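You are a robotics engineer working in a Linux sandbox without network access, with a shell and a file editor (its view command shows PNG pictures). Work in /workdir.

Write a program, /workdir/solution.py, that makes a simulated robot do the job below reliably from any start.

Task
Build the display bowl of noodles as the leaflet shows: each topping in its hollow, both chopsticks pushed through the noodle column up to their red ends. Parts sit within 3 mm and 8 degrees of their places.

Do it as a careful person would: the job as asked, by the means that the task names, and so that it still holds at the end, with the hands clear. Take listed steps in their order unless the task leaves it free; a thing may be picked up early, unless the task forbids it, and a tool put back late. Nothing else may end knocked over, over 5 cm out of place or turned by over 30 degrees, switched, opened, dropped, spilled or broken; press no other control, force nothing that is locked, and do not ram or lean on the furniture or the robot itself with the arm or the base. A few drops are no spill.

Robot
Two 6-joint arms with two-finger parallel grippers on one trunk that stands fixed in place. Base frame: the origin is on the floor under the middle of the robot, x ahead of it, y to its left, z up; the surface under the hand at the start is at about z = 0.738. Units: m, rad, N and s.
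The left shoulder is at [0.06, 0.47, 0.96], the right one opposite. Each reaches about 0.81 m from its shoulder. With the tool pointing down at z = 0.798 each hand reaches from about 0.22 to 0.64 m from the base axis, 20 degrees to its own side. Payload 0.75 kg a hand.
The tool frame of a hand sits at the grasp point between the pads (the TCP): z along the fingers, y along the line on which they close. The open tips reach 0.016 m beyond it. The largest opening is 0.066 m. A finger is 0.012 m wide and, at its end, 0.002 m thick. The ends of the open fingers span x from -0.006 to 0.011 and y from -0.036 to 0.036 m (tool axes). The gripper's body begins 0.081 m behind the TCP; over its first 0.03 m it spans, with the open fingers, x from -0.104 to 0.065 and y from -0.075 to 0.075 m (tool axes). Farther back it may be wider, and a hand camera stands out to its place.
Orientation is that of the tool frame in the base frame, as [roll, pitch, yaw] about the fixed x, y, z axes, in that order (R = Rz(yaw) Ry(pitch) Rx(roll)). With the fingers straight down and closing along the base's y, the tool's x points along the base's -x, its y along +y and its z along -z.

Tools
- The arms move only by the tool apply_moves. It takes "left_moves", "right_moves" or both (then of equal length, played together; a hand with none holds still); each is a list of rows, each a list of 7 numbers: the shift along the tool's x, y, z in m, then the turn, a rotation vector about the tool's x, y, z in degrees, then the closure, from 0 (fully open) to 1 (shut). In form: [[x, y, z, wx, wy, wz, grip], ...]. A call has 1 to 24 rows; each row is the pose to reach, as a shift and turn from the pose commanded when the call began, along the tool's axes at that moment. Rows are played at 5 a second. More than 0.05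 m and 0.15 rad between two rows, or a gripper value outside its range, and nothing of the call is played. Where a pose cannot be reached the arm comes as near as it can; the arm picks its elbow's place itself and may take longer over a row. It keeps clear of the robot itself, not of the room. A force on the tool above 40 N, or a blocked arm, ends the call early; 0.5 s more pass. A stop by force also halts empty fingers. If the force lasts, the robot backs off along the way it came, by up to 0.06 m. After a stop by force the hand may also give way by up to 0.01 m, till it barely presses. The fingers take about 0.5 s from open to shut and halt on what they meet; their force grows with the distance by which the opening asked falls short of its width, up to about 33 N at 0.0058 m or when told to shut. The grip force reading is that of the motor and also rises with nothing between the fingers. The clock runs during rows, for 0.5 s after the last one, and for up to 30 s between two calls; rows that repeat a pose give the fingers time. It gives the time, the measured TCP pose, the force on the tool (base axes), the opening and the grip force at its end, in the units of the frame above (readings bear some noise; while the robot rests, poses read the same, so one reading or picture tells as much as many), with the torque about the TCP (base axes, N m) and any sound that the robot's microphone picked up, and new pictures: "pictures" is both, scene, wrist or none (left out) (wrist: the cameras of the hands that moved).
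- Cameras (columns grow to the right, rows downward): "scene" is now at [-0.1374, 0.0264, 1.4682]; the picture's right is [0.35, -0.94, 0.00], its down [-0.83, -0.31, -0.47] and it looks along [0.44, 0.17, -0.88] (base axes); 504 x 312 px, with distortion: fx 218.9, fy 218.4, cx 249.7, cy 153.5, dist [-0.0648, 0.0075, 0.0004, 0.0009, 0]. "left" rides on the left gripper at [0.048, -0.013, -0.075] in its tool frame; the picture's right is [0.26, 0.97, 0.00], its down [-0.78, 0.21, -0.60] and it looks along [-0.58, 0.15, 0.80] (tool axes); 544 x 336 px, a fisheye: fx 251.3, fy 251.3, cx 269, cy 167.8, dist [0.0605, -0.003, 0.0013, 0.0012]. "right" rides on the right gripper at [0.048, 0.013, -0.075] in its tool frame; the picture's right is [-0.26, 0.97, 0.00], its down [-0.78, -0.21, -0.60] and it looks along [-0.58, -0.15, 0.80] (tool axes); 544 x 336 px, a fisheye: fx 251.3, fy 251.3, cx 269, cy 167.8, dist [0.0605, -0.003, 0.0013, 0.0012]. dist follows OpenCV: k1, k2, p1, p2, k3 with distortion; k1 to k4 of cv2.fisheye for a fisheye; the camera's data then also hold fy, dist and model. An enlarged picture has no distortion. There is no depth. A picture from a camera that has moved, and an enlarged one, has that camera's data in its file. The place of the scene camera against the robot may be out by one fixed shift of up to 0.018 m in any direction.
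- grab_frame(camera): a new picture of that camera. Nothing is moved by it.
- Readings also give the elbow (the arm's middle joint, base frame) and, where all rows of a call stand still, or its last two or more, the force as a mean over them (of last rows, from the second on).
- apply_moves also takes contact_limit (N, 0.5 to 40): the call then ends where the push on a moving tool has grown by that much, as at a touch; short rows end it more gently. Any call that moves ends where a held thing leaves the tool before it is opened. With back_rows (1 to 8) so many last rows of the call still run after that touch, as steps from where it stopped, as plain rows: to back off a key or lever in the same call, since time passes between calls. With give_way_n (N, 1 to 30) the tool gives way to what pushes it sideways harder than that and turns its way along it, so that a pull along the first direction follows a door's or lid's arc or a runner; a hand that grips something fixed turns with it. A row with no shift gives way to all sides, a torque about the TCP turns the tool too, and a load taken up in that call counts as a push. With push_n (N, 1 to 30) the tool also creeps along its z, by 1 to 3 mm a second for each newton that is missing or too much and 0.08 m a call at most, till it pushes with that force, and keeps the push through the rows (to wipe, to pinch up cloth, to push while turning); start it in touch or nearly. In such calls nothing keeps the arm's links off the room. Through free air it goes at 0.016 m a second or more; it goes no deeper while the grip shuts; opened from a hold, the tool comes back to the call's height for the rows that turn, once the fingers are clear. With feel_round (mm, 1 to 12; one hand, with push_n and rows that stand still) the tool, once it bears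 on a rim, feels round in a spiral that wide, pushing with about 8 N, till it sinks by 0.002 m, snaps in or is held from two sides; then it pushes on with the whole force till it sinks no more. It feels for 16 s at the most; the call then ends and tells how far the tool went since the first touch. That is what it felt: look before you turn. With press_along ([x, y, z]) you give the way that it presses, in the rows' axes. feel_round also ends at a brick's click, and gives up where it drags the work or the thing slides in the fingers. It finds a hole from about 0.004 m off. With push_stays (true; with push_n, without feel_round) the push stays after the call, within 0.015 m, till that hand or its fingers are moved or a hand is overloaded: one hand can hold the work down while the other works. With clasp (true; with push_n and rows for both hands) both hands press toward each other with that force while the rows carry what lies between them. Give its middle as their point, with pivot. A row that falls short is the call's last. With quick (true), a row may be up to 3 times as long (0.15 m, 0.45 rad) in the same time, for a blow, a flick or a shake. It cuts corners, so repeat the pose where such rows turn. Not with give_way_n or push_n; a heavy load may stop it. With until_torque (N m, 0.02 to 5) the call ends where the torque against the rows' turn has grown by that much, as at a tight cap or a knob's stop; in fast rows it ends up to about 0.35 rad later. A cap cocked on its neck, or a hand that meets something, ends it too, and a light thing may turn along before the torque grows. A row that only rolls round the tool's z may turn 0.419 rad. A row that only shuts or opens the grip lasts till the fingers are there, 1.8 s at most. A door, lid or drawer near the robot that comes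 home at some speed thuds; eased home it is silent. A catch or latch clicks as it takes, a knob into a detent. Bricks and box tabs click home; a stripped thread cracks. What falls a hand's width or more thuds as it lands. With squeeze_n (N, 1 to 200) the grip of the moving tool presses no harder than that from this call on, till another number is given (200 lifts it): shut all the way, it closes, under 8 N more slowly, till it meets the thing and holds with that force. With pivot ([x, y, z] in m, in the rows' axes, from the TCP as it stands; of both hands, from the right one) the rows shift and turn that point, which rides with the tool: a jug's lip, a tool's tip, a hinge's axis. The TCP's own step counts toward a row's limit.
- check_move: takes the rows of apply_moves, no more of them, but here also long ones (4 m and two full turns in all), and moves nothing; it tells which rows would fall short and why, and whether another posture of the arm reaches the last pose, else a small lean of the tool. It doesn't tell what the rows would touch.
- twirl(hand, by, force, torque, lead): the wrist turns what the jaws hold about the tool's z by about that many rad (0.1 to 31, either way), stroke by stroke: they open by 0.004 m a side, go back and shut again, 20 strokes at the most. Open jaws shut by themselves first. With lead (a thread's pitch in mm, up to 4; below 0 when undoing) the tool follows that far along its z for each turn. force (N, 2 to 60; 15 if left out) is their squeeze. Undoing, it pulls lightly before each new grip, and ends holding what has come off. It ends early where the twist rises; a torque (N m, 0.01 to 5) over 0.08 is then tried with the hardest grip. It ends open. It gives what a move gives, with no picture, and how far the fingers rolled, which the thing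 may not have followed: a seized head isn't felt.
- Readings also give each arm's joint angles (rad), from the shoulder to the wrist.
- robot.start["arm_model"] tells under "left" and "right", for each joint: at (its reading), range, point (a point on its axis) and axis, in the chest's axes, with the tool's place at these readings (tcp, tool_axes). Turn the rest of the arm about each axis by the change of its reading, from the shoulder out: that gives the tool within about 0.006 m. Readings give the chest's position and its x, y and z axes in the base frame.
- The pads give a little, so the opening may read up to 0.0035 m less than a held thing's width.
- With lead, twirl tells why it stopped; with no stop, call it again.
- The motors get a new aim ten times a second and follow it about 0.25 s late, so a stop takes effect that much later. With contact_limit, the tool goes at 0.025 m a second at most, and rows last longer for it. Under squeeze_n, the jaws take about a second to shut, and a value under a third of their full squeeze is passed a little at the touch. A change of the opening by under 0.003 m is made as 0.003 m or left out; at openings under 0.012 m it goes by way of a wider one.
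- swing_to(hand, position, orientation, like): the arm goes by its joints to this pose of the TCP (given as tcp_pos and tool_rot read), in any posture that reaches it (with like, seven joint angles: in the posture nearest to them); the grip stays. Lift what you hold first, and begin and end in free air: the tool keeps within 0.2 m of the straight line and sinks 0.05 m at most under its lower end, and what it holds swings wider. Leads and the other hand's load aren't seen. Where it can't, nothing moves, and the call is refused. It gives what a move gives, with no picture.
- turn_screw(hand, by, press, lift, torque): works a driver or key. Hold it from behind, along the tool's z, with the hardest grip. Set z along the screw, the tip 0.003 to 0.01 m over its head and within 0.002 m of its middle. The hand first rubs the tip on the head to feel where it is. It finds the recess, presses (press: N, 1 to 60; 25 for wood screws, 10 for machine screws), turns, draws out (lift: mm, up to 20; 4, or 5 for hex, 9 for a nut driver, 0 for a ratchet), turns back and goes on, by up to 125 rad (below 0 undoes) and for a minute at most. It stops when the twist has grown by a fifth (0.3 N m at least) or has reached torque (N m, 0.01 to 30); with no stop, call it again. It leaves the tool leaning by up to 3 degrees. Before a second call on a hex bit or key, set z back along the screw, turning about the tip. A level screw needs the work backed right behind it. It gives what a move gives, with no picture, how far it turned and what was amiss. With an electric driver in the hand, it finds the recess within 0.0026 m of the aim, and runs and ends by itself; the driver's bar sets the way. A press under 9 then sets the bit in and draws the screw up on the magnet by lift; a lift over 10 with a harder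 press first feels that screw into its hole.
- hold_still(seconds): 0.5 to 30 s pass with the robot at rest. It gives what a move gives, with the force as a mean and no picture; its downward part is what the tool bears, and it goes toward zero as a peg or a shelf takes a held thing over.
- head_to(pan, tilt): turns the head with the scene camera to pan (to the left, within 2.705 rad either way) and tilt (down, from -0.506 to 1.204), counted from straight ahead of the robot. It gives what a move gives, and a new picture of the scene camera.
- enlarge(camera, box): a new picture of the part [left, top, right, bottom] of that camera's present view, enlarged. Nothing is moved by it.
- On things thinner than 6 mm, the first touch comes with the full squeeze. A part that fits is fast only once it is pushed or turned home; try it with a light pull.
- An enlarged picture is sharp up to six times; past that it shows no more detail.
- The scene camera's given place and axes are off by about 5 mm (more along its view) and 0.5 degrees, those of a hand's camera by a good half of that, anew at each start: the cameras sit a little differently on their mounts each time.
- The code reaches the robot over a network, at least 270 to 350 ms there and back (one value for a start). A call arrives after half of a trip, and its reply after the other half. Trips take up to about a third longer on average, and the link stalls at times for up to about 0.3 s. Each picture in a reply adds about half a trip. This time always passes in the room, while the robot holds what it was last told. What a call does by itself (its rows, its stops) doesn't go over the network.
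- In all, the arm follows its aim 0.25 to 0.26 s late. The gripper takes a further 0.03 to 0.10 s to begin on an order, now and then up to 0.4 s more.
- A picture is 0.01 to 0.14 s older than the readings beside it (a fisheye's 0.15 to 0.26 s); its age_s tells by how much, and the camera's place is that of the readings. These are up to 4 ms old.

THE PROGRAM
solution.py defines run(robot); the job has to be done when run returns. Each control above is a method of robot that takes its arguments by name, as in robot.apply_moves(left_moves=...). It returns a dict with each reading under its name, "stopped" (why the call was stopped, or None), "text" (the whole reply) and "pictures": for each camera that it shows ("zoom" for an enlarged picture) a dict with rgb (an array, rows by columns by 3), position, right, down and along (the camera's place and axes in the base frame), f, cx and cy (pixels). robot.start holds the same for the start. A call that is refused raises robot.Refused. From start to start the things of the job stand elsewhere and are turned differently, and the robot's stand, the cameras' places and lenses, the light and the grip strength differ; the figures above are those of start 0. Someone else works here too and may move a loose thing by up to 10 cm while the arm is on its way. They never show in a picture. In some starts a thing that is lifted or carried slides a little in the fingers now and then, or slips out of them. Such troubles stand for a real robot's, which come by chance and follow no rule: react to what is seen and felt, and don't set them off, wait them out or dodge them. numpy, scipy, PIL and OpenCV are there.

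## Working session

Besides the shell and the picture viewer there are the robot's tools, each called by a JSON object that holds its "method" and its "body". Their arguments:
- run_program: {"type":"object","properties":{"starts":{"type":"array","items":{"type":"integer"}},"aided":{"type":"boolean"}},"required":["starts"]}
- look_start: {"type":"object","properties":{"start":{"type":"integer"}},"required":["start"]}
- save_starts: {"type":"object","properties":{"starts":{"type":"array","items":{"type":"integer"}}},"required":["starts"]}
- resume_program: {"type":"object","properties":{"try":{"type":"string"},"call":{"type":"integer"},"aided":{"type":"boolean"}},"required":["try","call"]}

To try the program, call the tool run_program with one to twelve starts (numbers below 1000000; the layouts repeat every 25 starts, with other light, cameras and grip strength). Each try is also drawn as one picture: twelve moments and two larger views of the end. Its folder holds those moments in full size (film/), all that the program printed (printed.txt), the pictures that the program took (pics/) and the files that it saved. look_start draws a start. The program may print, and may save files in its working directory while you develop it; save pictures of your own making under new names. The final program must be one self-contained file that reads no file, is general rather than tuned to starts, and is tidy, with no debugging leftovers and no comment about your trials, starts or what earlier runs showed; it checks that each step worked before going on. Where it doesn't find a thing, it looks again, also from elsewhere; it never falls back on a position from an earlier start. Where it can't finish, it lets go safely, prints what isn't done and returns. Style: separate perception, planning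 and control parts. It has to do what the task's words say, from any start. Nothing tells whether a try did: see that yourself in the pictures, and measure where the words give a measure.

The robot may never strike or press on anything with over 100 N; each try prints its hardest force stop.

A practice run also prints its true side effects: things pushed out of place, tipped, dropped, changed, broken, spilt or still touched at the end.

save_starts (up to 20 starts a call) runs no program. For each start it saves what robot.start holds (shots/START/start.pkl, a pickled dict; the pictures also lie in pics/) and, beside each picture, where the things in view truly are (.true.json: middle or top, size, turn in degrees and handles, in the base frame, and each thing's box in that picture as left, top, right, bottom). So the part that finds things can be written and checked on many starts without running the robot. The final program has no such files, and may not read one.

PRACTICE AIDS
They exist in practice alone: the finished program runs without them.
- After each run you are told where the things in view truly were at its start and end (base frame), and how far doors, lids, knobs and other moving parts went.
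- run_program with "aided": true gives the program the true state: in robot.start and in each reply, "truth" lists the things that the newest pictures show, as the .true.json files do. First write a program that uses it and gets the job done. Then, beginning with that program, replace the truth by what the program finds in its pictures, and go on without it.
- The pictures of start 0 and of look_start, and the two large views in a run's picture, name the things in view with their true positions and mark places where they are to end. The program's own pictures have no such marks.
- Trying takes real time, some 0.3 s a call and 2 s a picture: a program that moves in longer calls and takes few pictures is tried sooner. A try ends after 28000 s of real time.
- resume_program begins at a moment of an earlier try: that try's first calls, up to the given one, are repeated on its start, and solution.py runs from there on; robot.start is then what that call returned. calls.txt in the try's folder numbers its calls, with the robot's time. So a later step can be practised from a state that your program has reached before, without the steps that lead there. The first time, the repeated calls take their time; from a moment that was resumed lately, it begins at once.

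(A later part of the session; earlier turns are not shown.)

```bash
cd /workdir && cat src/50_arm.py && cat src/60_job.py src/90_run.py
```

```text
# ======================================================================================
# Control: one arm
# ======================================================================================

def lag(side, joints, ways):
    """How far the joints stay from their aim after moving the given ways, each from -1 to 1."""
    lever = weight_levers(side, joints)[..., 1:2]
    sag = np.array([0, 2, 8, 0, 0, 0]) + lever * [0, 51.5, 0, 0, 0, 0]
    friction = np.array([3, 5, 7, 4, 4, 4]) + lever * [0, 23.5, 0, 0, 0, 0]
    return (sag - ways * friction) / 1000


def park_pose(side):
    return tool_pose([0.25, -0.55 * MIRROR[side], 1.05], 0)


class Arm:
    """Moves an arm along paths of joint angles, ahead of its friction and sag."""
    ROW_SHIFT, ROW_TURN, ROWS = 40 * MM, 0.13, 24

    def __init__(self, robot, side):
        self.robot, self.side = robot, side
        self.model = ArmModel(side, inverse(read_tool(robot.start, side)) @ told_pose(robot.start['pictures'][side]))
        self.grip = 0.0
        self.ways = np.zeros(6)
        self.read(robot.start)
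        self.aim = self.wish = self.joints
        pose = park_pose(side)
        try:
            self.read(robot.swing_to(hand=side, position=pose[:3, 3].tolist(),
                                     orientation=Rotation.from_matrix(pose[:3, :3]).as_euler('xyz').tolist()))
            self.aim, self.wish = backward(side, pose), self.joints
        except robot.Refused:
            self.line([pose], 1.0)
        self.parked = True

    def read(self, reply):
        self.reply = reply
        self.joints = backward(self.side, read_tool(reply, self.side))
        self.opening = reply[self.side + '_gripper_width']

    @property
    def tool(self):
        return self.model.tool(self.joints)

    def rows(self, aims):
        steps = inverse(forward(self.side, self.aim)) @ forward(self.side, aims)
        return np.c_[steps[:, :3, 3], turn_vector(steps) / DEG, np.full(len(aims), self.grip)].tolist()

    def play(self, aims):
        """Plays aims for the joints as rows; gives what cut them short, if anything did."""
        try:
            reply = self.robot.apply_moves(**{self.side + '_moves': self.rows(np.array(aims))}, pictures='none')
        except self.robot.Refused as refusal:
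            raise Halt(str(refusal)) from refusal
        self.read(reply)
        self.aim = aims[-1]
        cut = reply['stopped'] or next((key for key in reply if 'out of reach' in key), None)
        if cut:
            self.aim = self.wish = self.joints
            self.ways = np.zeros(6)
        return cut

    def follow(self, path, speed=1.0, free=True):
        """Moves along a path; in free air, where the joints come to rest tells where their aim is."""
        self.parked = False
        path = np.vstack([self.joints if free else self.wish, path])
        tools = forward(self.side, path)
        steps = inverse(tools[:-1]) @ tools[1:]
        sizes = np.maximum(length(steps[:, :3, 3]) / (self.ROW_SHIFT - 8 * MM), length(turn_vector(steps)) / self.ROW_TURN)
        run = np.r_[0, np.cumsum(sizes / speed + 1e-9)]
        ends = np.linspace(0, run[-1], int(run[-1] / (self.ROWS - 5)) + 2)
        for begin, end in zip(ends, ends[1:]):
            count = int(np.ceil(end - begin)) + 2 * (end - begin > 0.5)
            pace = np.minimum(np.minimum(np.arange(count) + 1, count - np.arange(count)), 2.5)
            marks = np.r_[begin, begin + (end - begin) * np.cumsum(pace) / pace.sum()]
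            self.trace(np.array([np.interp(marks, run, angles) for angles in path.T]).T)
        if free:
            self.aim = self.aim + 0.8 * (self.joints - self.wish) * (np.abs(self.ways) == 1)

    def trace(self, points):
        """Moves from the first of some joint angles through the others, one to a row."""
        aims = []
        for before, point in zip(points, points[1:]):
            self.ways = np.clip(self.ways + (point - before) / 0.0008, -1, 1)
            aims.append(point - lag(self.side, point, self.ways))
        self.wish = points[-1]
        aims = self.spaced(aims)
        for first in range(0, len(aims), self.ROWS):
            cut = self.play(aims[first:first + self.ROWS])
            if cut:
                raise Halt(cut)

    def spaced(self, aims):
        """Aims with more of them put in where two lie too far apart for a row."""
        spaced = [self.aim]
        for aim in aims:
            step = step_between(*forward(self.side, [spaced[-1], aim]))
            count = int(max(length(step[:3]) / 0.048, length(step[3:]) / 0.145)) + 1
            spaced += list(np.linspace(spaced[-1], aim, count + 1)[1:])
        return spaced[1:]

    def line(self, goals, speed=0.5, free=True):
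        """Moves the tool in straight lines through goals."""
        goals = [self.tool if free else self.model.tool(self.wish)] + list(goals)
        tools = [blend(a, b, share) for a, b in zip(goals, goals[1:]) for share in np.linspace(0, 1, 9)[1:]]
        self.follow(self.model.joints(np.array(tools)), speed, free)

    def settle(self, goal, point, across=0.5 * MM, height=1.5 * MM, tries=4):
        """Brings a point that rides with the tool to where the goal has it.

        The wrist makes the last correction across, as its steps are the finest.
        """
        for _ in range(tries):
            miss = moved(goal, point) - moved(self.tool, point)
            if length(miss[:2]) < across and abs(miss[2]) < height:
                return True
            joints = self.model.joints(goal)
            if abs(miss[2]) < height and length(miss[:2]) < 3 * MM:
                joints = self.by_wrist(goal, point)
            self.follow([np.where(np.abs(joints - self.joints) > 0.001, joints, self.joints)])
        return False

    def lower_to(self, goal, way=UP):
        """Lowers the fingers to a goal, the last bit by itself; tells whether they got there."""
        for height, slack in ((13 * MM, 14 * MM), (0, 6.5 * MM)):
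            stage = shifted(goal, way * height)
            self.line([stage], 0.3)
            if length(moved(self.tool, PAD) - moved(stage, PAD)) > slack:
                return False
        self.settle(goal, PAD, 1.2 * MM, 1.5 * MM, 3)
        return True

    def by_wrist(self, goal, point):
        """The joint angles at which the wrist alone has brought a point over its place."""
        def misses(wrist):
            tool = self.model.tool(np.r_[self.joints[:3], wrist])
            return np.r_[(moved(tool, point) - moved(goal, point))[:2] / MM, turn_vector(tool @ inverse(goal)) / (2 * DEG)]

        return np.r_[self.joints[:3], least_squares(misses, self.joints[3:]).x]

    def press(self, goals):
        """Aims the tool at goals, one to a row, while it may touch something."""
        self.trace(np.vstack([self.wish, self.model.joints(np.array(goals))]))

    def relax(self):
        """Takes the aim back to where the joints are."""
        self.wish, self.ways = self.joints, np.zeros(6)
        self.play(self.spaced([self.wish - lag(self.side, self.wish, self.ways)]))

    def open_to(self, opening):
        grip = float(np.clip(1 - opening / FULL_OPENING, 0, 1))
        if abs(grip - self.grip) > 0.03:
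            self.grip = grip
            self.play([self.aim] * 2)

    def shut(self):
        self.grip = 1.0
        self.play([self.aim] * 3)
# ======================================================================================
# The job
# ======================================================================================

class Job:
    """Goes through the leaflet's steps, and sorts out what goes wrong on the way."""
    PATIENCE = 6

    def __init__(self, robot):
        self.hands = Hands(robot)
        self.scene = self.hands.scene
        self.in_doubt = True
        self.charts = []
        self.bowl_brought_to = None

    def planner(self):
        return Planner(self.scene, self.hands.models)

    def build(self):
        for side in SIDES:
            self.persist(self.hands.calibrate, side)
        for _ in range(3 * len(SEATS)):
            if self.persist(self.advance):
                return
        raise Trouble('the parts do not stay in their places')

    def persist(self, action, *arguments):
        """Tries an action until it works, and takes stock after each trouble."""
        for left in reversed(range(self.PATIENCE)):
            try:
                if self.in_doubt:
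                    self.take_stock()
                return action(*arguments)
            except Trouble as trouble:
                if not left:
                    raise
                print(f'Looking again: {trouble}.')
                self.scene.mishaps.append(self.hands.arm.tool)
                self.in_doubt = True

    def take_stock(self):
        self.hands.free()
        self.charts = [self.hands.head.survey(self.scene)]
        self.in_doubt = False

    def advance(self):
        """Takes the next step or, with none left, checks all parts; tells whether the job is done."""
        scene = self.scene
        if self.charts and SOCKET in scene.seated:
            self.hands.check_seats()
        self.search()
        if not scene.open_seats():
            self.hands.check_seats()
            return True
        if self.bowl_brought_to is None or apart(scene.bowl, self.bowl_brought_to, NOODLE_RADIUS) > 25 * MM:
            self.bowl_brought_to = None if self.bring_bowl() else scene.bowl
        elif not self.take_stray():
            seat = next_seat(scene, self.hands.models)
            if seat is SOCKET:
                self.hands.check_seats()
            self.fill(seat)
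        return False

    def search(self):
        """Once stock is taken, looks from near at what may be a missing part, and where the head could not see."""
        scene, hands = self.scene, self.hands
        for _ in range(40 if self.charts else 0):
            self.settle_doubts()
            kinds = [kind for kind in KINDS if scene.missing(kind) > 0]
            if not kinds:
                break
            score, suspect = likeliest_suspect(self.charts, scene, hands.head.noodles, kinds)
            chance, patch = likeliest_unseen(scene, kinds)
            if max(score, chance) < 0.1:
                break
            if score > chance:
                hands.examine(suspect)
            else:
                target, scene.unseen = scene.unseen[patch].mean(0), scene.unseen[~patch]
                self.charts[1:] = hands.inspect(target)
        self.charts = []

    def settle_doubts(self):
        scene = self.scene
        while scene.doubtful:
            thing = scene.doubtful[0]
            if thing in scene.loose:
                scene.lost.setdefault(thing.kind, thing.middle)
                self.hands.examine(thing)
            del scene.doubtful[0]

    def take_stray(self):
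        """Takes a part to its place, or else aside, that lies astray in the bowl, is cramped or cramps one.

        Tells whether it did.
        """
        scene, planner = self.scene, self.planner()
        cramped = [thing for thing in scene.loose if thing in scene.cramped]
        for thing in scene.strays() + cramped + [each for part in cramped for each in blockers(scene, planner.models, part)]:
            for seats in ([seat for seat in scene.due_seats() if seat.kind is thing.kind], []):
                for way in planner.transfers(thing, seats)[:1]:
                    self.bowl_brought_to = None
                    self.move(way, seats)
                    return True
        return False

    def bring_bowl(self):
        """Clears a part from the bowl's way, or else draws the bowl a stroke nearer; tells whether it did either."""
        scene, hands = self.scene, self.hands
        goal = bowl_goal(scene)
        if bowl_misses(scene.bowl, goal) < 1:
            return False
        for thing in in_bowls_way(scene, goal):
            for way in self.planner().transfers(thing, [])[:1]:
                self.move(way, [])
                return True
        stroke = next_stroke(scene, hands.models, goal)
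        if stroke:
            hands.drag(stroke)
            hands.park()
            hands.head.find_bowl(scene)
        return stroke is not None

    def fill(self, seat):
        scene = self.scene
        for _ in range(6):
            ways = self.planner().ways_to(seat)
            if not ways:
                parts = [thing for thing in scene.loose if thing.kind is seat.kind]
                scene.cramped, scene.cleared, self.bowl_brought_to = scene.cramped + parts, [], None
                raise Trouble(f'the {seat.kind.name} ' + ('cannot be taken as it lies' if parts else 'is not to be found'))
            self.move(min(ways, key=lambda way: way.cost), [seat])
            if seat in scene.seated:
                return
        raise Trouble(f'no hold of the {seat.kind.name} suits its place')

    def move(self, transfer, seats):
        """Carries out a transfer, which is planned anew once the hand has seen the part from near."""
        hands = self.hands
        hands.approach(transfer)
        ways = self.planner().transfers(transfer.thing, seats, [transfer.side])
        if not ways:
            raise Trouble(f'the {transfer.thing.kind.name} cannot be taken as it lies')
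        back = inverse(hands.arm.tool)
        transfer = min(ways, key=lambda way: way.cost + length(turn_vector(back @ way.grasp)))
        hands.pick(transfer)
        if transfer.seat is None:
            hands.put_down(transfer.goal)
        elif transfer.seat.kind is CHOPSTICK:
            hands.thread(transfer.seat)
        else:
            hands.insert(transfer.seat, transfer.goal)
def run(robot):
    job = None
    try:
        job = Job(robot)
        job.build()
        print('Done: all parts sit in their places.')
    except (Trouble, robot.Refused) as trouble:
        left = ', '.join(seat.kind.name for seat in (job.scene.open_seats() if job else SEATS))
        print(f'Stopped: {trouble}.')
        print(f'Not done: {left or "the last check"}.')
    finally:
        if job:
            with suppress(Trouble):
                job.hands.free()
```

```bash
cd /workdir && cat src/38_eyes.py && cat exp/x10.py && cat exp/resume.txt && cat exp/t_h1.py && python3 exp/t_h1.py 030 031 | cut -c1-200
```

```text
# ======================================================================================
# Perception: taking pictures with the head and with the hands
# ======================================================================================

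def box_around(whole, points, aspect, least):
    """The box of a given aspect, within a view, that shows points."""
    pixels = whole.project(points)
    low, high = pixels.min(0), pixels.max(0)
    width = min(max(high[0] - low[0], (high[1] - low[1]) * aspect, least), whole.size[0], whole.size[1] * aspect)
    size = np.array([width, width / aspect]).astype(int)
    corner = np.clip((low + high - size) / 2, 0, whole.size - size).astype(int)
    return [*corner.tolist(), *(corner + size).tolist()]


def bounds(shape, pose, margin):
    return moved(pose, box_corners(shape.corners.min(0) - margin, shape.corners.max(0) + margin))


def fingertips(opening, signs=(1, -1)):
    return Shape([finger(sign, opening, FINGER_SECTIONS[:2]) for sign in signs])


def fit_fingertips(view, opening):
    """Where a view in the tool frame shows the fingertips; the support is that of the worse one."""
    def root(pose):
        return lambda _, points: moved(inverse(pose), points)[:, 2] < -11 * MM

    starts = [pose_of(unit(PAD - view.eye) * deeper * MM) for deeper in range(-14, 15, 2)]
    shifts = shift_grid(10 * MM, 0.7 * MM, across_sight(view, PAD))
    start = max(starts, key=lambda pose: edge_scores(view, fingertips(opening), pose, shifts, 0.6 * MM, root(pose)).max())
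    leeway = np.r_[np.full(3, 3 * MM), np.full(3, 0.3 * DEG)]
    pose = search_edges([view], fingertips(opening), [start], shifts, 0.6 * MM, leeway, root(start)).pose
    return Fit(pose, min(agreement(view, fingertips(opening, [sign]), pose, root(pose)) for sign in (1, -1)))


def find_seated(views, seat, home, hidden):
    """The fit of a part within the play of its seat."""
    rocking = seat.rocking
    tilts = shift_grid(rocking, rocking / 3, FLAT_AXES) if rocking > 1 * DEG else np.zeros((1, 3))
    starts = [home @ pose_of(rotation=turn(tilt)) for tilt in tilts]
    leeway = np.r_[np.full(3, 0.5 * MM), rocking / 2, rocking / 2, 2 * DEG]
    return search_edges(views, seat.kind.shape, starts, shift_grid(1 * MM, 0.5 * MM, FLAT_AXES), 0.5 * MM, leeway, hidden)


def shows_seated(view, scene, seat):
    """Whether a view shows a part where it was seated."""
    thing = Thing(seat.kind, scene.bowl @ scene.seated[seat])
    others = replace(scene, seated={each: pose for each, pose in scene.seated.items() if each is not seat})
    return find_seated([view], seat, thing.pose, others.screen(thing)).support > 0.45


def find_column(view, scene, things=()):
    """The pose of the column, which leans in its socket when it is pushed; its light cap tells its top lines apart."""
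    def fit(tilts):
        leeway = np.r_[np.full(3, 0.5 * MM), np.full(3, 1 * DEG)]
        return search_edges([view], COLUMN.shape, [home @ leaning(COLUMN, tilt) for tilt in tilts],
                            shift_grid(0.5 * MM, 0.5 * MM, FLAT_AXES), 0.6 * MM, leeway, hidden)

    def merit(found):
        cap = view.colours(view.project(moved(found.pose, COLUMN_CAP))[None], rough=True)[0, :, :2].mean(1)
        return found.support + 0.3 * np.log(np.percentile(cap, 20) + 30)

    home = scene.bowl @ SOCKET.home
    others = [thing for thing in scene.in_bowl() + list(things) if thing.kind is not COLUMN]
    solids = [(BOWL_SOLIDS[0], scene.bowl)] + [each for thing in others for each in thing.solids]
    hidden = in_the_way(solids, home[:3, 3], COLUMN.height)
    tilts = shift_grid(6 * DEG, 0.5 * DEG, FLAT_AXES)
    sideways = np.abs(tilts[:, 0]) > 2.2 * DEG
    best = max(fit(tilts[~sideways]), fit(tilts[sideways]), key=merit)
    if best.support < 0.4:
        raise Trouble('the noodle column does not stand in its socket')
    return best.pose


def find_threaded(view, scene, home):
    """The fit of a chopstick that lies in the column with its red end drooping, at its home or short of it."""
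    hole, fits = pose_of((-18 * MM, 0, 0)), []
    leeway = np.r_[3 * MM, 0.5 * MM, 0.5 * MM, 1 * DEG, 0.2 * DEG, 1 * DEG]
    hidden = scene.screen(Thing(CHOPSTICK, home), 60 * MM)
    for yaw in np.arange(-3, 3.1, 0.75) * DEG:
        start = home @ hole @ pose_of(rotation=turn([0, 1.6 * DEG, yaw])) @ inverse(hole)
        shifts = np.outer(np.arange(-2, 50, 0.5) * MM, start[:3, 0])
        fits.append(search_edges([view], CHOPSTICK.shape, [start], shifts, 0.6 * MM, leeway, hidden))
    return max(fits, key=lambda fit: fit.support)


def find_askew(views, thing, hidden):
    """The fit of a thing that may lie tilted and a little off, from two views or more."""
    shape, middle = thing.kind.shape, pose_of(thing.kind.shape.middle)
    step = min(3 * MM / shape.radius, 8 * DEG)
    starts = [turned_in_place(thing.kind, thing.pose, tilt) for tilt in shift_grid(2 * step, step, FLAT_AXES)]
    leeway = np.r_[np.full(3, 5 * MM), np.full(3, 5 * DEG)]
    return search_edges(views, shape, starts, shift_grid(7 * MM, 1 * MM, np.eye(3)), 0.8 * MM, leeway, hidden, pivot=middle)


class Head:
    """Looks over the table with the head camera, which stays where it is first turned."""
    ASPECT = 126 / 78
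    BOWL_LEEWAY = np.r_[50 * MM, 50 * MM, 0.5 * MM, 0.1 * DEG, 0.1 * DEG, 10 * DEG]

    def __init__(self, robot):
        self.robot, self.lens = robot, robot.start['pictures']['scene']
        self.pose = None
        self.noodles = None

    def whole(self):
        return View(self.robot.grab_frame(camera='scene')['pictures']['scene'], self.pose)

    def enlarged(self, box):
        return self.robot.enlarge(camera='scene', box=box)['pictures']['zoom']

    def look(self, points, solids=()):
        """An enlarged view of points, past the solids of a hand."""
        box = box_around(View(self.lens, self.pose), points, self.ASPECT, 60)
        blockers = [Hull(moved(inverse(self.pose) @ pose, solid.corners)) for solid, pose in solids]
        return View(self.enlarged(box), self.pose, blockers)

    def first_look(self):
        """Finds the empty bowl, levels the camera by it and maps its surface; gives the scene."""
        for pan, tilt in ((0.0, 0.85), (0.0, 0.95), (0.2, 0.8), (-0.2, 0.8)):
            self.robot.head_to(pan=pan, tilt=tilt)
            self.robot.hold_still(seconds=0.5)
            whole = self.whole()
            rough = spot_empty_bowl(whole, 0.81).pose
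            halves = [rough[:3, 3] + at_height(rectangle(0.16, 0.26) + [x, 0], 0) for x in (-0.05, 0.05)]
            views = [View(self.enlarged(box_around(whole, half, self.ASPECT, 60)), whole.pose) for half in halves]
            fit = fit_empty_bowl(views, rough)
            if fit.support > 0.3:
                break
        else:
            raise Trouble('the bowl is not to be seen')
        self.noodles = Noodles(views, fit.pose)
        bowl = flat_pose(*fit.pose[:3, 3], yaw_of(fit.pose))
        self.pose = bowl @ inverse(fit.pose) @ whole.pose
        return Scene(bowl[2, 3] - SURFACE_HEIGHT, bowl)

    def table_view(self, whole, table):
        """A sharp view of all the table within the arms' reach."""
        tiles = []
        for near, far, side, high in ((0.17, 0.46, 0.66, 0.02), (0.42, 0.78, 0.62, 0.13)):
            pixels = whole.project(box_corners((near, -side, table), (far, side, table + high)))
            low, high = np.maximum(pixels.min(0), 0), np.minimum(pixels.max(0), whole.size)
            height = max(78, high[1] - low[1] - 10)
            width = height * self.ASPECT
            top = np.clip((low[1] + high[1] - height) / 2, 0, whole.size[1] - height)
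            for left in np.linspace(low[0], high[0] - width, int(np.ceil((high[0] - low[0] - 8) / (width - 8)))):
                tiles.append(self.enlarged([int(left), int(top), int(left + width), int(top + height)]))
        return mosaic(whole, tiles)

    def track_bowl(self, view, scene, guess, reach, things=()):
        """Notes where a view shows the bowl, past some things; tells whether it does."""
        fit = self.noodles.locate(view, guess, self.BOWL_LEEWAY, reach, replace(scene, bowl=guess).cover(view, things))
        if fit.support >= 25:
            scene.move_bowl(fit.pose)
        return fit.support >= 25

    def find_bowl(self, scene, whole=None):
        """Finds the bowl again, by its rim and then by its noodles."""
        whole = whole or self.whole()
        for reach in (0.0, 0.16):
            near = scene.bowl
            if reach:
                near = search_edges([whole], RIM, [near], shift_grid(reach, 4 * MM, FLAT_AXES), 3 * MM, self.BOWL_LEEWAY).pose
            view = self.look(moved(near, at_height(ring(BOWL_RADIUS + 15 * MM), 0)))
            if (self.track_bowl(view, scene, near, 8 * MM)
                    or self.track_bowl(view, scene, self.noodles.spot(view, near, 50 * MM).pose, 8 * MM)):
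                return view
        raise Trouble('the bowl is not to be seen')

    def survey(self, scene):
        """Brings the scene up to date with all that the head can see; gives the chart of it."""
        whole = self.whole()
        if scene.top is not None:
            self.find_bowl(scene, whole)
        chart = TableMap(self.table_view(whole, scene.table), scene.table, rectangle(0.3, 0.7) + [0.47, scene.bowl[1, 3]])
        if scene.top is None:
            scene.top, scene.tone = chart.outline(chart.bare), chart.tone
            poses = [flat_pose(0.78, scene.bowl[1, 3], scene.table, yaw * DEG) for yaw in range(-20, 21, 4)]
            leeway = np.r_[20 * MM, 20 * MM, 1 * MM, 0.1 * DEG, 0.1 * DEG, 6 * DEG]
            board = search_edges([whole], LEAFLET.shape, poses, shift_grid(0.24, 8 * MM, FLAT_AXES), 5 * MM, leeway)
            scene.loose.append(Thing(LEAFLET, board.pose))
        spots = chart.spots(chart.within(scene.top, 30 * MM), 10)
        scene.unseen = spots[np.min([length((spots - SHOULDER[side])[:, :2]) for side in SIDES], 0) < 0.75]
        update_scene(scene, chart)
        return chart


class HandEye:
    """Looks at things with a hand's camera."""

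    def __init__(self, robot, arm):
        self.robot, self.arm = robot, arm
        self.lens = robot.start['pictures'][arm.side]

    def look(self, points, least=70):
        """An enlarged view of points."""
        model = self.arm.model
        pose = model.camera(self.arm.joints)
        picture = self.robot.enlarge(camera=self.arm.side, box=box_around(View(self.lens, pose), points, 1.0, least))
        back = inverse(model.mount)
        blockers = [Hull(moved(back, hull.corners)) for hull in fingers(self.arm.opening)]
        return View(picture['pictures']['zoom'], pose, blockers)

    def find_fingers(self):
        """Corrects the camera's place on the hand by where it shows the fingertips."""
        model, opening = self.arm.model, self.arm.opening
        view = self.look(bounds(fingertips(opening), self.arm.tool, 9 * MM))
        view.pose, view.blockers = model.mount, []
        fit = fit_fingertips(view, opening)
        if fit.support > 0.65:
            model.mount = inverse(fit.pose) @ model.mount
        return fit.support > 0.65

    def sighting(self, view, seen, known, error):
        return Sighting(self.arm.side, self.arm.joints, inverse(view.pose) @ seen, known, np.array(error))

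    def find_bowl(self, view, noodles, scene, reach, held=(), level=False):
        """The bowl's pose by its noodles, or None; once the arm is known, so are the bowl's height and level."""
        leeway = np.r_[np.full(3, reach), np.full(3, 1 * DEG + 1.5 * reach)]
        if level:
            leeway[2:5] = 0.8 * MM, 0.3 * DEG, 0.3 * DEG
        fit = noodles.locate(view, scene.bowl, leeway, reach, scene.cover(view, held))
        return fit if fit.support >= 14 else None

    def find_lying(self, view, thing, scene, reach):
        """The fit of a thing that lies within a reach of where it is thought to be."""
        kind, shape = thing.kind, thing.kind.shape
        hidden, rocking = scene.screen(thing, reach), (3 if thing.leans else 0.7) * DEG
        leeway = np.r_[reach, reach, 4 * MM, rocking, rocking, 15 * DEG]
        step = 2.5 * MM / length((thing.corners - thing.middle)[:, :2]).max()
        starts = [shifted(thing.turned(UP * k * step), unit(thing.middle - view.eye) * deeper * MM)
                  for k in (-1, 0, 1) for deeper in (-6, 0, 6)]
        across = across_sight(view, thing.middle)
        fit = search_edges([view], shape, starts, shift_grid(reach, 1 * MM, across), 0.8 * MM, leeway, hidden, pivot=thing.level)
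        if kind in TOPPINGS and tilt_of(thing.pose) < 30 * DEG:
            yaws = np.arange(0, 2 * np.pi / kind.looks, 1.2 * MM / kind.radius)
            turned = search_edges([view], shape, [fit.pose @ flat_pose(0, 0, 0, yaw) for yaw in yaws],
                                  shift_grid(1.5 * MM, 0.5 * MM, across), 0.4 * MM, leeway, hidden)
            fit = max(fit, turned, key=lambda each: each.support)
        return fit

    def find_held(self, views, kind, pose, reach, hidden=None):
        """The fit of a part between the fingers, where it can shift along the pads and swivel."""
        def fit(swivels, reach):
            starts = [pad @ pose_of(rotation=about(1, angle)) @ inverse(pad) @ pose for angle in swivels]
            leeway = np.r_[reach, 1 * MM, reach, 1 * DEG, 2 * DEG, 2 * DEG]
            shifts = shift_grid(reach, 0.7 * MM, pad[:3, [0, 2]].T)
            return search_edges(views, kind.shape, starts, shifts, 0.6 * MM, leeway, hidden, pivot=inverse(pose) @ pad)

        pad, step = self.arm.tool @ pose_of(PAD), min(2 * MM / kind.shape.radius, 4 * DEG)
        best = fit([0], reach).unless(fit(np.arange(-4, 5) * step, reach + 2 * MM))
        return best if best.support > 0.65 else best.unless(fit(np.arange(-24 * DEG, 25 * DEG, step), 12 * MM))
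# resume a whole job from a snap listed in exp/resume.txt (run n [stop after so many seated])
def experiment(robot):
    def gap(c):
        log = pickle.load(open(f'/workdir/runs/{c[0]}/log.pkl', 'rb'))
        return abs([e[3]['time'] for e in log if e[0] <= int(c[1]) and 'time' in e[3]][-1] - robot.start.get('time', robot.hold_still(seconds=0.5)['time']))
    c = min([l.split() for l in open('/workdir/exp/resume.txt')], key=gap)
    n, job, more = undump(f'/workdir/runs/{c[0]}/snap{c[1]}.pkl', robot); robot.n += n; print('resumed', c)
    try:
        for _ in range(60):
            if job.persist(job.advance) or len(job.scene.seated) >= int((c + [99])[2]): break
        print('Done')
    except Trouble as t: print('Stopped', t)
    job.hands.free()
030_start39 185
030_start41 559 18
import re,glob,sys,numpy as np
for f in sorted(sum([glob.glob(f'runs/{a}*/trace.txt') for a in sys.argv[1:]],[])):
    seqs=[]
    for l in open(f):
        if 'picked chopstick' in l: seqs.append([])
        m=re.search(r'HOLE depth (\S+) off \((\S+) (\S+)\) angles \(\S+ (\S+)',l)
        if m and seqs: seqs[-1].append([float(x) for x in m.groups()])
    out=[]
    for s in seqs:
        if not s: continue
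        s=np.array(s); n=(s[1:,0]<1.5).sum(); a=s[(s[:,0]>=1.5)&(s[:,0]<10)]; b=s[(s[:,0]>25)&(s[:,0]<55)]
        out.append(f'{n}x'+(' in(%.1f %.1f)'%tuple(a[0,1:3]) if len(a) else '')+(' mid(%.1f %.1f)'%tuple(b[:,1:3].mean(0)) if len(b) else ''))
    if out: print(f[5:-10],' | '.join(out))
030_start37 0x in(-0.1 0.6) mid(-1.2 0.2) | 0x in(-0.7 1.0) mid(-0.6 0.2)
030_start40 0x in(0.5 0.3) mid(0.2 -1.0) | 0x in(0.2 0.7) mid(-0.6 0.5)
030_start41 3x in(1.1 -1.5) mid(0.3 -2.5) | 10x | 10x | 10x | 5x in(0.5 -2.5) mid(2.1 -2.9)
030_start42 0x in(0.3 0.8) mid(-0.1 -1.0) | 0x in(-1.2 0.4) mid(-0.1 -0.2)
030_start43 1x in(0.3 1.4) mid(-0.1 -0.4) | 0x in(0.3 -0.5) mid(0.1 -1.1)
030_start44 0x in(-0.0 0.6) mid(0.2 -0.5) | 0x in(-0.4 0.5) mid(-0.0 -0.6)
030_start50 0x in(-0.6 0.4) mid(0.0 -0.5) | 1x in(0.2 1.0) mid(-0.6 -0.5)
030_start55 0x in(0.7 -0.6) mid(-0.8 -0.0) | 0x in(0.8 0.5) mid(-0.2 -0.3)
030_start56 0x in(0.9 -1.9) mid(-1.2 0.7) | 0x in(-0.9 0.4) mid(-0.5 0.3)
030_start60 0x in(-0.3 1.7) mid(-0.6 0.5) | 1x in(-0.6 1.0) mid(-1.3 0.9)
030_start61 9x in(0.4 -0.9) mid(-0.6 -0.4) | 0x in(-0.6 -0.4) mid(-0.2 -0.2)
031_start41 10x | 7x in(-3.0 2.1) mid(1.1 -1.6)
```

```bash
cd /workdir && grep -n "HOLE\|picked chop\|Looking\|threaded" runs/030_start41/trace.txt | cut -c1-170 | head -90; echo; grep -n "HOLE\|picked chop\|Looking\|threaded" runs/031_start41/trace.txt | cut -c1-170 | head -40; grep -n "HOLE" exp/*.py | head
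```

```text
95:Looking again: the egg half is not where it was.
251:[511]   picked chopstick w 6.7 cost 3.8 pitch -30 bank 0 16
255:[515]   HOLE depth -7.6 off (5.6 -0.7) angles (-0.4 -0.6 -0.8) lag (0.8 3.4 2.1 0.5 -0.0 -0.4)
259:[520]   HOLE depth 0.1 off (0.6 -0.8) angles (-0.3 3.3 -0.3) lag (-0.7 0.6 0.6 0.1 0.1 -0.1)
263:[525]   HOLE depth 0.6 off (-0.5 -0.7) angles (0.5 2.8 -0.0) lag (-0.3 0.3 0.3 0.4 0.1 0.2)
267:[532]   HOLE depth 0.6 off (-0.4 -0.1) angles (0.1 2.3 0.4) lag (0.7 0.5 0.3 0.2 -0.0 0.3)
271:[539]   HOLE depth 4.8 off (1.1 -1.5) angles (-0.7 0.1 -0.4) lag (-0.3 -0.6 -0.7 -0.3 0.0 -0.1)
275:[542]   HOLE depth 18.5 off (-0.1 -2.3) angles (-0.8 -1.9 0.3) lag (1.7 -1.4 -2.3 -0.3 -0.1 0.0)
279:[545]   HOLE depth 33.2 off (0.4 -2.8) angles (-0.8 -2.5 0.0) lag (2.0 -0.1 -3.3 -0.3 -0.2 -0.3)
283:[548]   HOLE depth 48.1 off (0.3 -2.2) angles (-0.5 -2.8 0.1) lag (1.7 -0.3 -3.1 -0.3 -0.2 -0.2)
287:[551]   HOLE depth 61.4 off (0.4 -1.8) angles (-0.7 -2.0 -0.4) lag (2.7 -0.5 -2.5 -0.3 -0.0 -0.2)
291:[554]   HOLE depth 76.0 off (0.3 -1.6) angles (-0.6 -1.5 -0.1) lag (2.3 -0.6 -2.4 -0.4 -0.2 -0.1)
294:[559]   threaded 0.80 (-0.3 -0.4 -1.0 0.1 1.6 -0.2)
297:[567]   picked chopstick w 6.7 cost 3.7 pitch -30 bank 0 17
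301:[571]   HOLE depth -10.1 off (1.9 -3.3) angles (-1.2 -1.3 -1.0) lag (1.4 0.6 -0.6 0.1 -0.1 -0.2)
305:[575]   HOLE depth -0.1 off (2.9 -2.2) angles (-1.2 2.3 0.0) lag (0.7 1.1 -0.7 -0.1 0.1 0.1)
309:[579]   HOLE depth -0.2 off (2.5 -1.2) angles (-0.4 2.3 -0.1) lag (0.4 0.4 -0.4 0.2 -0.1 -0.1)
313:[583]   HOLE depth -0.2 off (0.1 1.0) angles (-0.8 2.4 -0.1) lag (-0.1 -0.1 1.0 0.1 -0.1 -0.1)
317:[589]   HOLE depth 0.6 off (2.1 -3.2) angles (-0.3 2.7 -0.2) lag (-1.0 0.2 1.1 0.1 0.3 -0.1)
321:[595]   HOLE depth 0.3 off (0.1 -1.9) angles (0.6 2.2 -0.5) lag (0.1 0.5 0.1 -0.1 0.1 -0.4)
325:[602]   HOLE depth 0.4 off (-0.8 0.0) angles (-0.5 2.2 -0.0) lag (-0.1 0.6 -0.0 -0.3 0.1 -0.0)
329:[610]   HOLE depth 0.5 off (2.0 -3.5) angles (-1.0 2.6 0.1) lag (-0.4 -0.5 -0.8 -0.1 -0.2 0.1)
333:[616]   HOLE depth 0.3 off (1.2 -0.9) angles (-0.1 2.1 -0.2) lag (0.3 0.1 0.7 0.2 -0.2 -0.0)
337:[621]   HOLE depth 0.2 off (0.6 -0.2) angles (-0.8 2.0 -0.0) lag (-0.2 0.2 0.3 0.1 -0.2 0.1)
341:[625]   HOLE depth 0.1 off (2.1 -2.1) angles (0.2 2.4 -0.2) lag (0.1 0.7 0.3 -0.0 0.1 -0.1)
342:Looking again: the chopstick does not go in.
378:[672]   threaded 0.84 (-0.1 -1.2 -0.7 0.0 1.6 -1.6)
381:[679]   picked chopstick w 6.7 cost 3.8 pitch -30 bank 0 17
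385:[683]   HOLE depth -9.7 off (2.5 -1.9) angles (-0.7 -1.1 -0.1) lag (0.3 0.3 0.9 0.1 -0.1 -0.0)
389:[688]   HOLE depth -0.1 off (0.4 -1.0) angles (-1.2 3.0 0.2) lag (-0.5 -0.6 0.3 -0.0 0.0 0.1)
393:[696]   HOLE depth 0.6 off (1.0 -2.2) angles (-1.0 1.6 -0.3) lag (0.4 -0.6 -0.4 -0.2 -0.1 0.1)
397:[704]   HOLE depth 0.6 off (0.7 -1.3) angles (-0.8 1.5 -0.6) lag (1.3 -0.1 -1.5 -0.3 -0.2 -0.4)
401:[712]   HOLE depth 0.8 off (1.2 -1.7) angles (-0.1 2.2 0.1) lag (-1.0 0.3 1.6 0.2 -0.2 0.1)
405:[717]   HOLE depth 0.7 off (1.0 -1.1) angles (-0.7 1.8 -0.2) lag (-0.1 -0.5 0.1 -0.3 -0.0 -0.1)
409:[722]   HOLE depth 0.6 off (0.6 -0.7) angles (-0.8 1.6 -0.3) lag (-0.3 -0.3 -0.7 0.1 -0.2 -0.1)
413:[727]   HOLE depth 0.7 off (1.8 -2.2) angles (-0.7 2.5 -0.2) lag (-0.7 0.0 0.3 -0.0 0.3 -0.2)
417:[735]   HOLE depth 0.7 off (0.2 -0.9) angles (-0.1 1.5 0.0) lag (0.5 0.3 0.3 0.1 0.1 0.2)
421:[740]   HOLE depth 0.8 off (1.5 -1.7) angles (-1.6 2.5 -0.1) lag (-0.6 0.5 -0.7 -0.1 0.0 -0.0)
425:[748]   HOLE depth 0.6 off (0.7 -0.5) angles (1.2 2.2 -0.0) lag (0.8 1.3 0.1 -0.0 -0.1 -0.3)
426:Looking again: the chopstick does not go in.
458:[788]   threaded 0.82 (-0.2 -0.3 -0.9 0.1 1.6 -0.2)
461:[796]   picked chopstick w 6.7 cost 3.7 pitch -30 bank 0 17
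465:[800]   HOLE depth -7.8 off (3.7 -3.5) angles (-1.1 -1.3 -0.9) lag (1.1 1.8 -0.6 0.1 -0.2 -0.1)
469:[807]   HOLE depth 0.5 off (0.3 -2.8) angles (0.2 2.6 -0.3) lag (-0.9 -0.6 -0.5 0.4 -0.3 0.0)
473:[814]   HOLE depth 0.4 off (0.9 -2.4) angles (-0.8 1.6 -0.6) lag (-0.1 -0.1 -0.4 -0.1 0.0 -0.1)
477:[821]   HOLE depth 0.5 off (-1.1 0.7) angles (-0.1 1.9 -0.1) lag (-0.0 -0.1 0.2 -0.2 -0.0 -0.0)
481:[828]   HOLE depth 0.5 off (1.5 -2.3) angles (-0.7 2.3 0.0) lag (0.2 -0.0 0.3 -0.0 0.1 0.0)
485:[837]   HOLE depth 0.4 off (1.6 -2.0) angles (-0.1 2.0 -0.3) lag (-0.6 0.4 0.4 0.1 0.2 0.1)
489:[843]   HOLE depth 0.5 off (0.8 -0.9) angles (-1.3 2.5 -0.4) lag (-0.2 0.0 0.1 -0.2 0.3 -0.2)
493:[849]   HOLE depth 0.4 off (1.9 -2.2) angles (0.0 1.8 0.2) lag (0.3 0.3 0.0 0.1 -0.2 0.2)
497:[857]   HOLE depth 0.4 off (1.3 -1.6) angles (-0.6 1.9 -0.0) lag (0.2 -0.1 -0.4 0.2 -0.1 0.4)
501:[863]   HOLE depth 0.4 off (0.3 -0.2) angles (-0.7 1.5 0.1) lag (0.2 -0.6 -0.1 0.1 -0.1 0.4)
505:[871]   HOLE depth 0.4 off (1.8 -2.9) angles (-0.4 2.2 -0.1) lag (-0.4 0.5 0.4 0.0 0.0 -0.2)
506:Looking again: the chopstick does not go in.
538:[909]   threaded 0.76 (-0.1 -0.5 -0.3 0.1 1.5 0.1)
541:[915]   picked chopstick w 6.7 cost 3.8 pitch -30 bank 0 17
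545:[919]   HOLE depth -10.1 off (2.3 -4.0) angles (-1.3 -1.3 -0.4) lag (1.4 0.0 -1.4 0.1 -0.1 -0.1)
549:[924]   HOLE depth -0.1 off (0.9 -1.4) angles (-1.1 2.5 0.4) lag (-0.3 -0.2 -0.4 -0.0 -0.0 0.3)
553:[930]   HOLE depth 0.3 off (-0.5 -0.8) angles (0.1 2.5 -0.2) lag (-0.7 0.3 0.3 0.1 0.0 -0.1)
557:[937]   HOLE depth 0.2 off (0.2 -1.8) angles (-0.5 2.2 -0.4) lag (-0.1 -0.5 -0.7 0.1 -0.0 0.1)
561:[942]   HOLE depth 0.2 off (0.6 -2.0) angles (0.4 2.8 -0.1) lag (-0.8 0.2 0.7 0.2 0.2 -0.1)
565:[951]   HOLE depth 1.0 off (0.1 0.1) angles (0.0 2.3 0.2) lag (-0.4 0.2 0.6 0.0 -0.1 0.2)
569:[959]   HOLE depth 3.9 off (0.5 -2.5) angles (-0.9 -1.0 -0.0) lag (0.3 -0.3 -0.2 0.0 -0.0 -0.0)
573:[962]   HOLE depth 7.9 off (1.6 -2.2) angles (-0.5 1.9 -0.2) lag (4.5 0.7 -1.1 -0.1 -0.3 -0.0)
577:[965]   HOLE depth 13.3 off (2.3 -2.5) angles (-0.7 1.0 -0.4) lag (4.0 0.9 -0.5 -0.4 -0.4 -0.2)
581:[968]   HOLE depth 18.4 off (2.7 -2.8) angles (-1.2 0.4 -0.5) lag (4.9 1.6 -1.5 -0.3 -0.2 -0.4)
585:[971]   HOLE depth 23.8 off (2.2 -2.8) angles (-0.8 -0.2 -0.2) lag (6.1 1.2 -1.7 -0.3 -0.3 -0.1)
589:[974]   HOLE depth 32.2 off (1.9 -2.9) angles (-0.5 -0.7 -0.1) lag (4.1 1.1 -1.9 -0.3 -0.5 -0.1)
593:[977]   HOLE depth 40.2 off (2.1 -3.1) angles (-0.6 -0.9 -0.4) lag (4.4 1.3 -1.8 -0.2 -0.6 -0.1)
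597:[980]   HOLE depth 47.6 off (2.3 -3.2) angles (-0.4 -1.3 -0.6) lag (6.0 1.3 -1.4 -0.3 -0.4 -0.3)
601:[983]   HOLE depth 54.5 off (2.0 -2.6) angles (-0.1 -0.9 -0.3) lag (4.4 2.1 -1.9 -0.1 -0.5 -0.2)
605:[986]   HOLE depth 62.6 off (2.0 -2.4) angles (-0.1 -1.1 -0.3) lag (4.8 2.2 -1.3 -0.4 -0.4 -0.1)
609:[989]   HOLE depth 69.9 off (1.7 -2.3) angles (-0.0 -1.3 -0.4) lag (5.0 2.0 -1.0 -0.1 -0.3 -0.5)
613:[992]   HOLE depth 75.1 off (2.3 -2.7) angles (-0.4 -1.3 -0.4) lag (4.6 0.5 -2.3 0.0 -0.7 0.0)
616:[997]   threaded 0.85 (-0.1 -0.2 -1.1 0.0 1.6 0.1)
639:[1007]   threaded 0.79 (-0.4 -0.0 -0.9 -0.1 1.6 0.2)
641:[1008]   threaded 0.86 (-0.4 -0.7 -0.5 0.0 1.5 -0.1)

4:[572]   picked chopstick w 6.7 cost 3.7 pitch -30 bank 0 17
8:[576]   HOLE depth -9.1 off (2.1 -1.6) angles (-1.0 -1.3 -0.7) lag (0.4 1.1 0.4 0.1 -0.1 0.0)
12:[584]   HOLE depth -0.1 off (2.6 -1.6) angles (-0.9 1.8 -0.6) lag (0.4 0.1 -0.4 -0.2 -0.1 -0.2)
16:[587]   HOLE depth 0.4 off (0.8 -2.2) angles (-1.5 0.8 0.1) lag (2.3 -0.8 -1.1 -0.3 -0.2 0.1)
20:[592]   HOLE depth 0.5 off (1.7 -2.0) angles (-0.2 2.0 0.0) lag (0.9 -0.1 0.2 0.5 0.0 0.3)
24:[595]   HOLE depth 0.5 off (1.6 -3.0) angles (-1.7 1.5 0.2) lag (0.7 -0.3 -1.2 -0.0 -0.1 0.2)
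28:[600]   HOLE depth 0.6 off (1.8 -3.3) angles (-1.2 2.2 -0.4) lag (-0.2 0.5 -0.5 0.1 -0.1 -0.3)
32:[603]   HOLE depth 0.6 off (-0.0 -0.8) angles (-1.0 1.7 0.2) lag (0.3 -1.2 0.3 -0.1 -0.0 0.4)
36:[609]   HOLE depth 0.5 off (0.3 -0.2) angles (-1.1 1.1 -0.0) lag (1.1 -0.1 -0.7 0.1 -0.1 0.1)
40:[612]   HOLE depth 0.6 off (-0.3 -0.6) angles (0.2 1.2 -0.0) lag (1.0 0.5 1.3 0.0 -0.2 -0.0)
44:[616]   HOLE depth 0.6 off (0.3 -0.0) angles (1.6 1.7 -0.1) lag (0.9 0.6 -0.1 0.3 -0.1 0.2)
48:[619]   HOLE depth 0.7 off (1.9 -3.6) angles (-1.2 2.3 -0.1) lag (-1.1 -0.2 -0.9 -0.1 -0.2 -0.1)
49:Looking again: the chopstick does not go in.
81:[656]   threaded 0.83 (-0.2 -0.7 -0.5 0.1 1.5 -0.5)
84:[666]   picked chopstick w 6.7 cost 3.8 pitch -30 bank 0 17
88:[670]   HOLE depth -10.4 off (0.8 -2.5) angles (-1.3 -1.0 -0.1) lag (0.6 -0.9 0.3 0.0 -0.1 0.3)
92:[675]   HOLE depth 0.4 off (1.6 -1.9) angles (-1.1 2.3 0.1) lag (-0.2 0.7 -0.0 0.1 -0.2 0.0)
96:[678]   HOLE depth 0.6 off (-1.3 0.8) angles (0.5 3.0 0.3) lag (-1.2 -0.1 2.3 0.0 0.1 0.6)
100:[682]   HOLE depth 0.3 off (2.2 -2.4) angles (-0.8 2.3 -0.0) lag (-0.3 0.7 0.7 0.1 -0.0 0.0)
104:[685]   HOLE depth 0.4 off (1.8 -3.5) angles (-1.7 2.0 -0.2) lag (0.9 -1.0 -2.3 -0.3 -0.1 0.0)
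108:[689]   HOLE depth -0.2 off (-1.2 -1.9) angles (-0.2 2.6 -0.2) lag (-0.1 -0.4 0.4 0.1 -0.1 -0.2)
112:[692]   HOLE depth 0.4 off (0.9 -3.2) angles (-1.6 2.4 0.4) lag (-0.3 -1.2 -1.2 -0.3 -0.3 0.4)
116:[701]   HOLE depth 0.2 off (-0.3 -0.1) angles (-0.5 2.4 -0.6) lag (-1.0 0.1 0.4 -0.2 0.2 -0.5)
120:[704]   HOLE depth 6.2 off (-3.0 2.1) angles (1.1 -0.2 -0.0) lag (-0.9 0.1 2.4 -0.0 0.1 -0.0)
124:[707]   HOLE depth 12.5 off (0.4 0.3) angles (0.9 2.6 -0.2) lag (1.4 1.9 1.5 0.0 0.2 0.1)
128:[710]   HOLE depth 19.3 off (1.4 -0.8) angles (0.8 1.3 -0.6) lag (2.1 2.1 1.2 0.1 0.0 -0.2)
132:[713]   HOLE depth 26.6 off (1.0 -1.3) angles (0.8 0.5 -0.3) lag (2.7 2.3 0.5 0.1 -0.1 -0.1)
136:[716]   HOLE depth 36.1 off (1.2 -1.9) angles (0.9 -0.3 -0.7) lag (1.7 2.5 0.0 -0.1 -0.1 -0.3)
140:[719]   HOLE depth 46.3 off (1.0 -1.6) angles (1.7 -1.0 -0.6) lag (1.3 3.3 1.6 0.3 0.1 -0.4)
144:[722]   HOLE depth 55.9 off (0.9 -1.4) angles (1.6 -1.2 -0.4) lag (1.4 2.9 1.5 0.5 -0.1 0.1)
148:[725]   HOLE depth 65.7 off (0.8 -1.3) angles (1.2 -1.0 -0.2) lag (1.9 2.5 1.1 0.1 -0.1 -0.4)
152:[728]   HOLE depth 75.7 off (0.9 -1.0) angles (1.2 -1.1 -0.4) lag (2.3 2.9 1.3 0.2 -0.1 -0.1)
155:[734]   threaded 0.86 (-0.4 -0.4 -0.5 0.0 1.5 0.3)
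exp/dev.py:92:    say(f'  HOLE depth {d * 1e3:.1f} off', r1(moved(m, p)[1:] * 1e3), 'angles', r1(turn_vector(m) / DEG), 'lag', r1(step_between(h.arm.model.tool(h.arm.wish) @ h.held.pose, h.part) * U6))
exp/t_h1.py:6:        m=re.search(r'HOLE depth (\S+) off \((\S+) (\S+)\) angles \(\S+ (\S+)',l)
```

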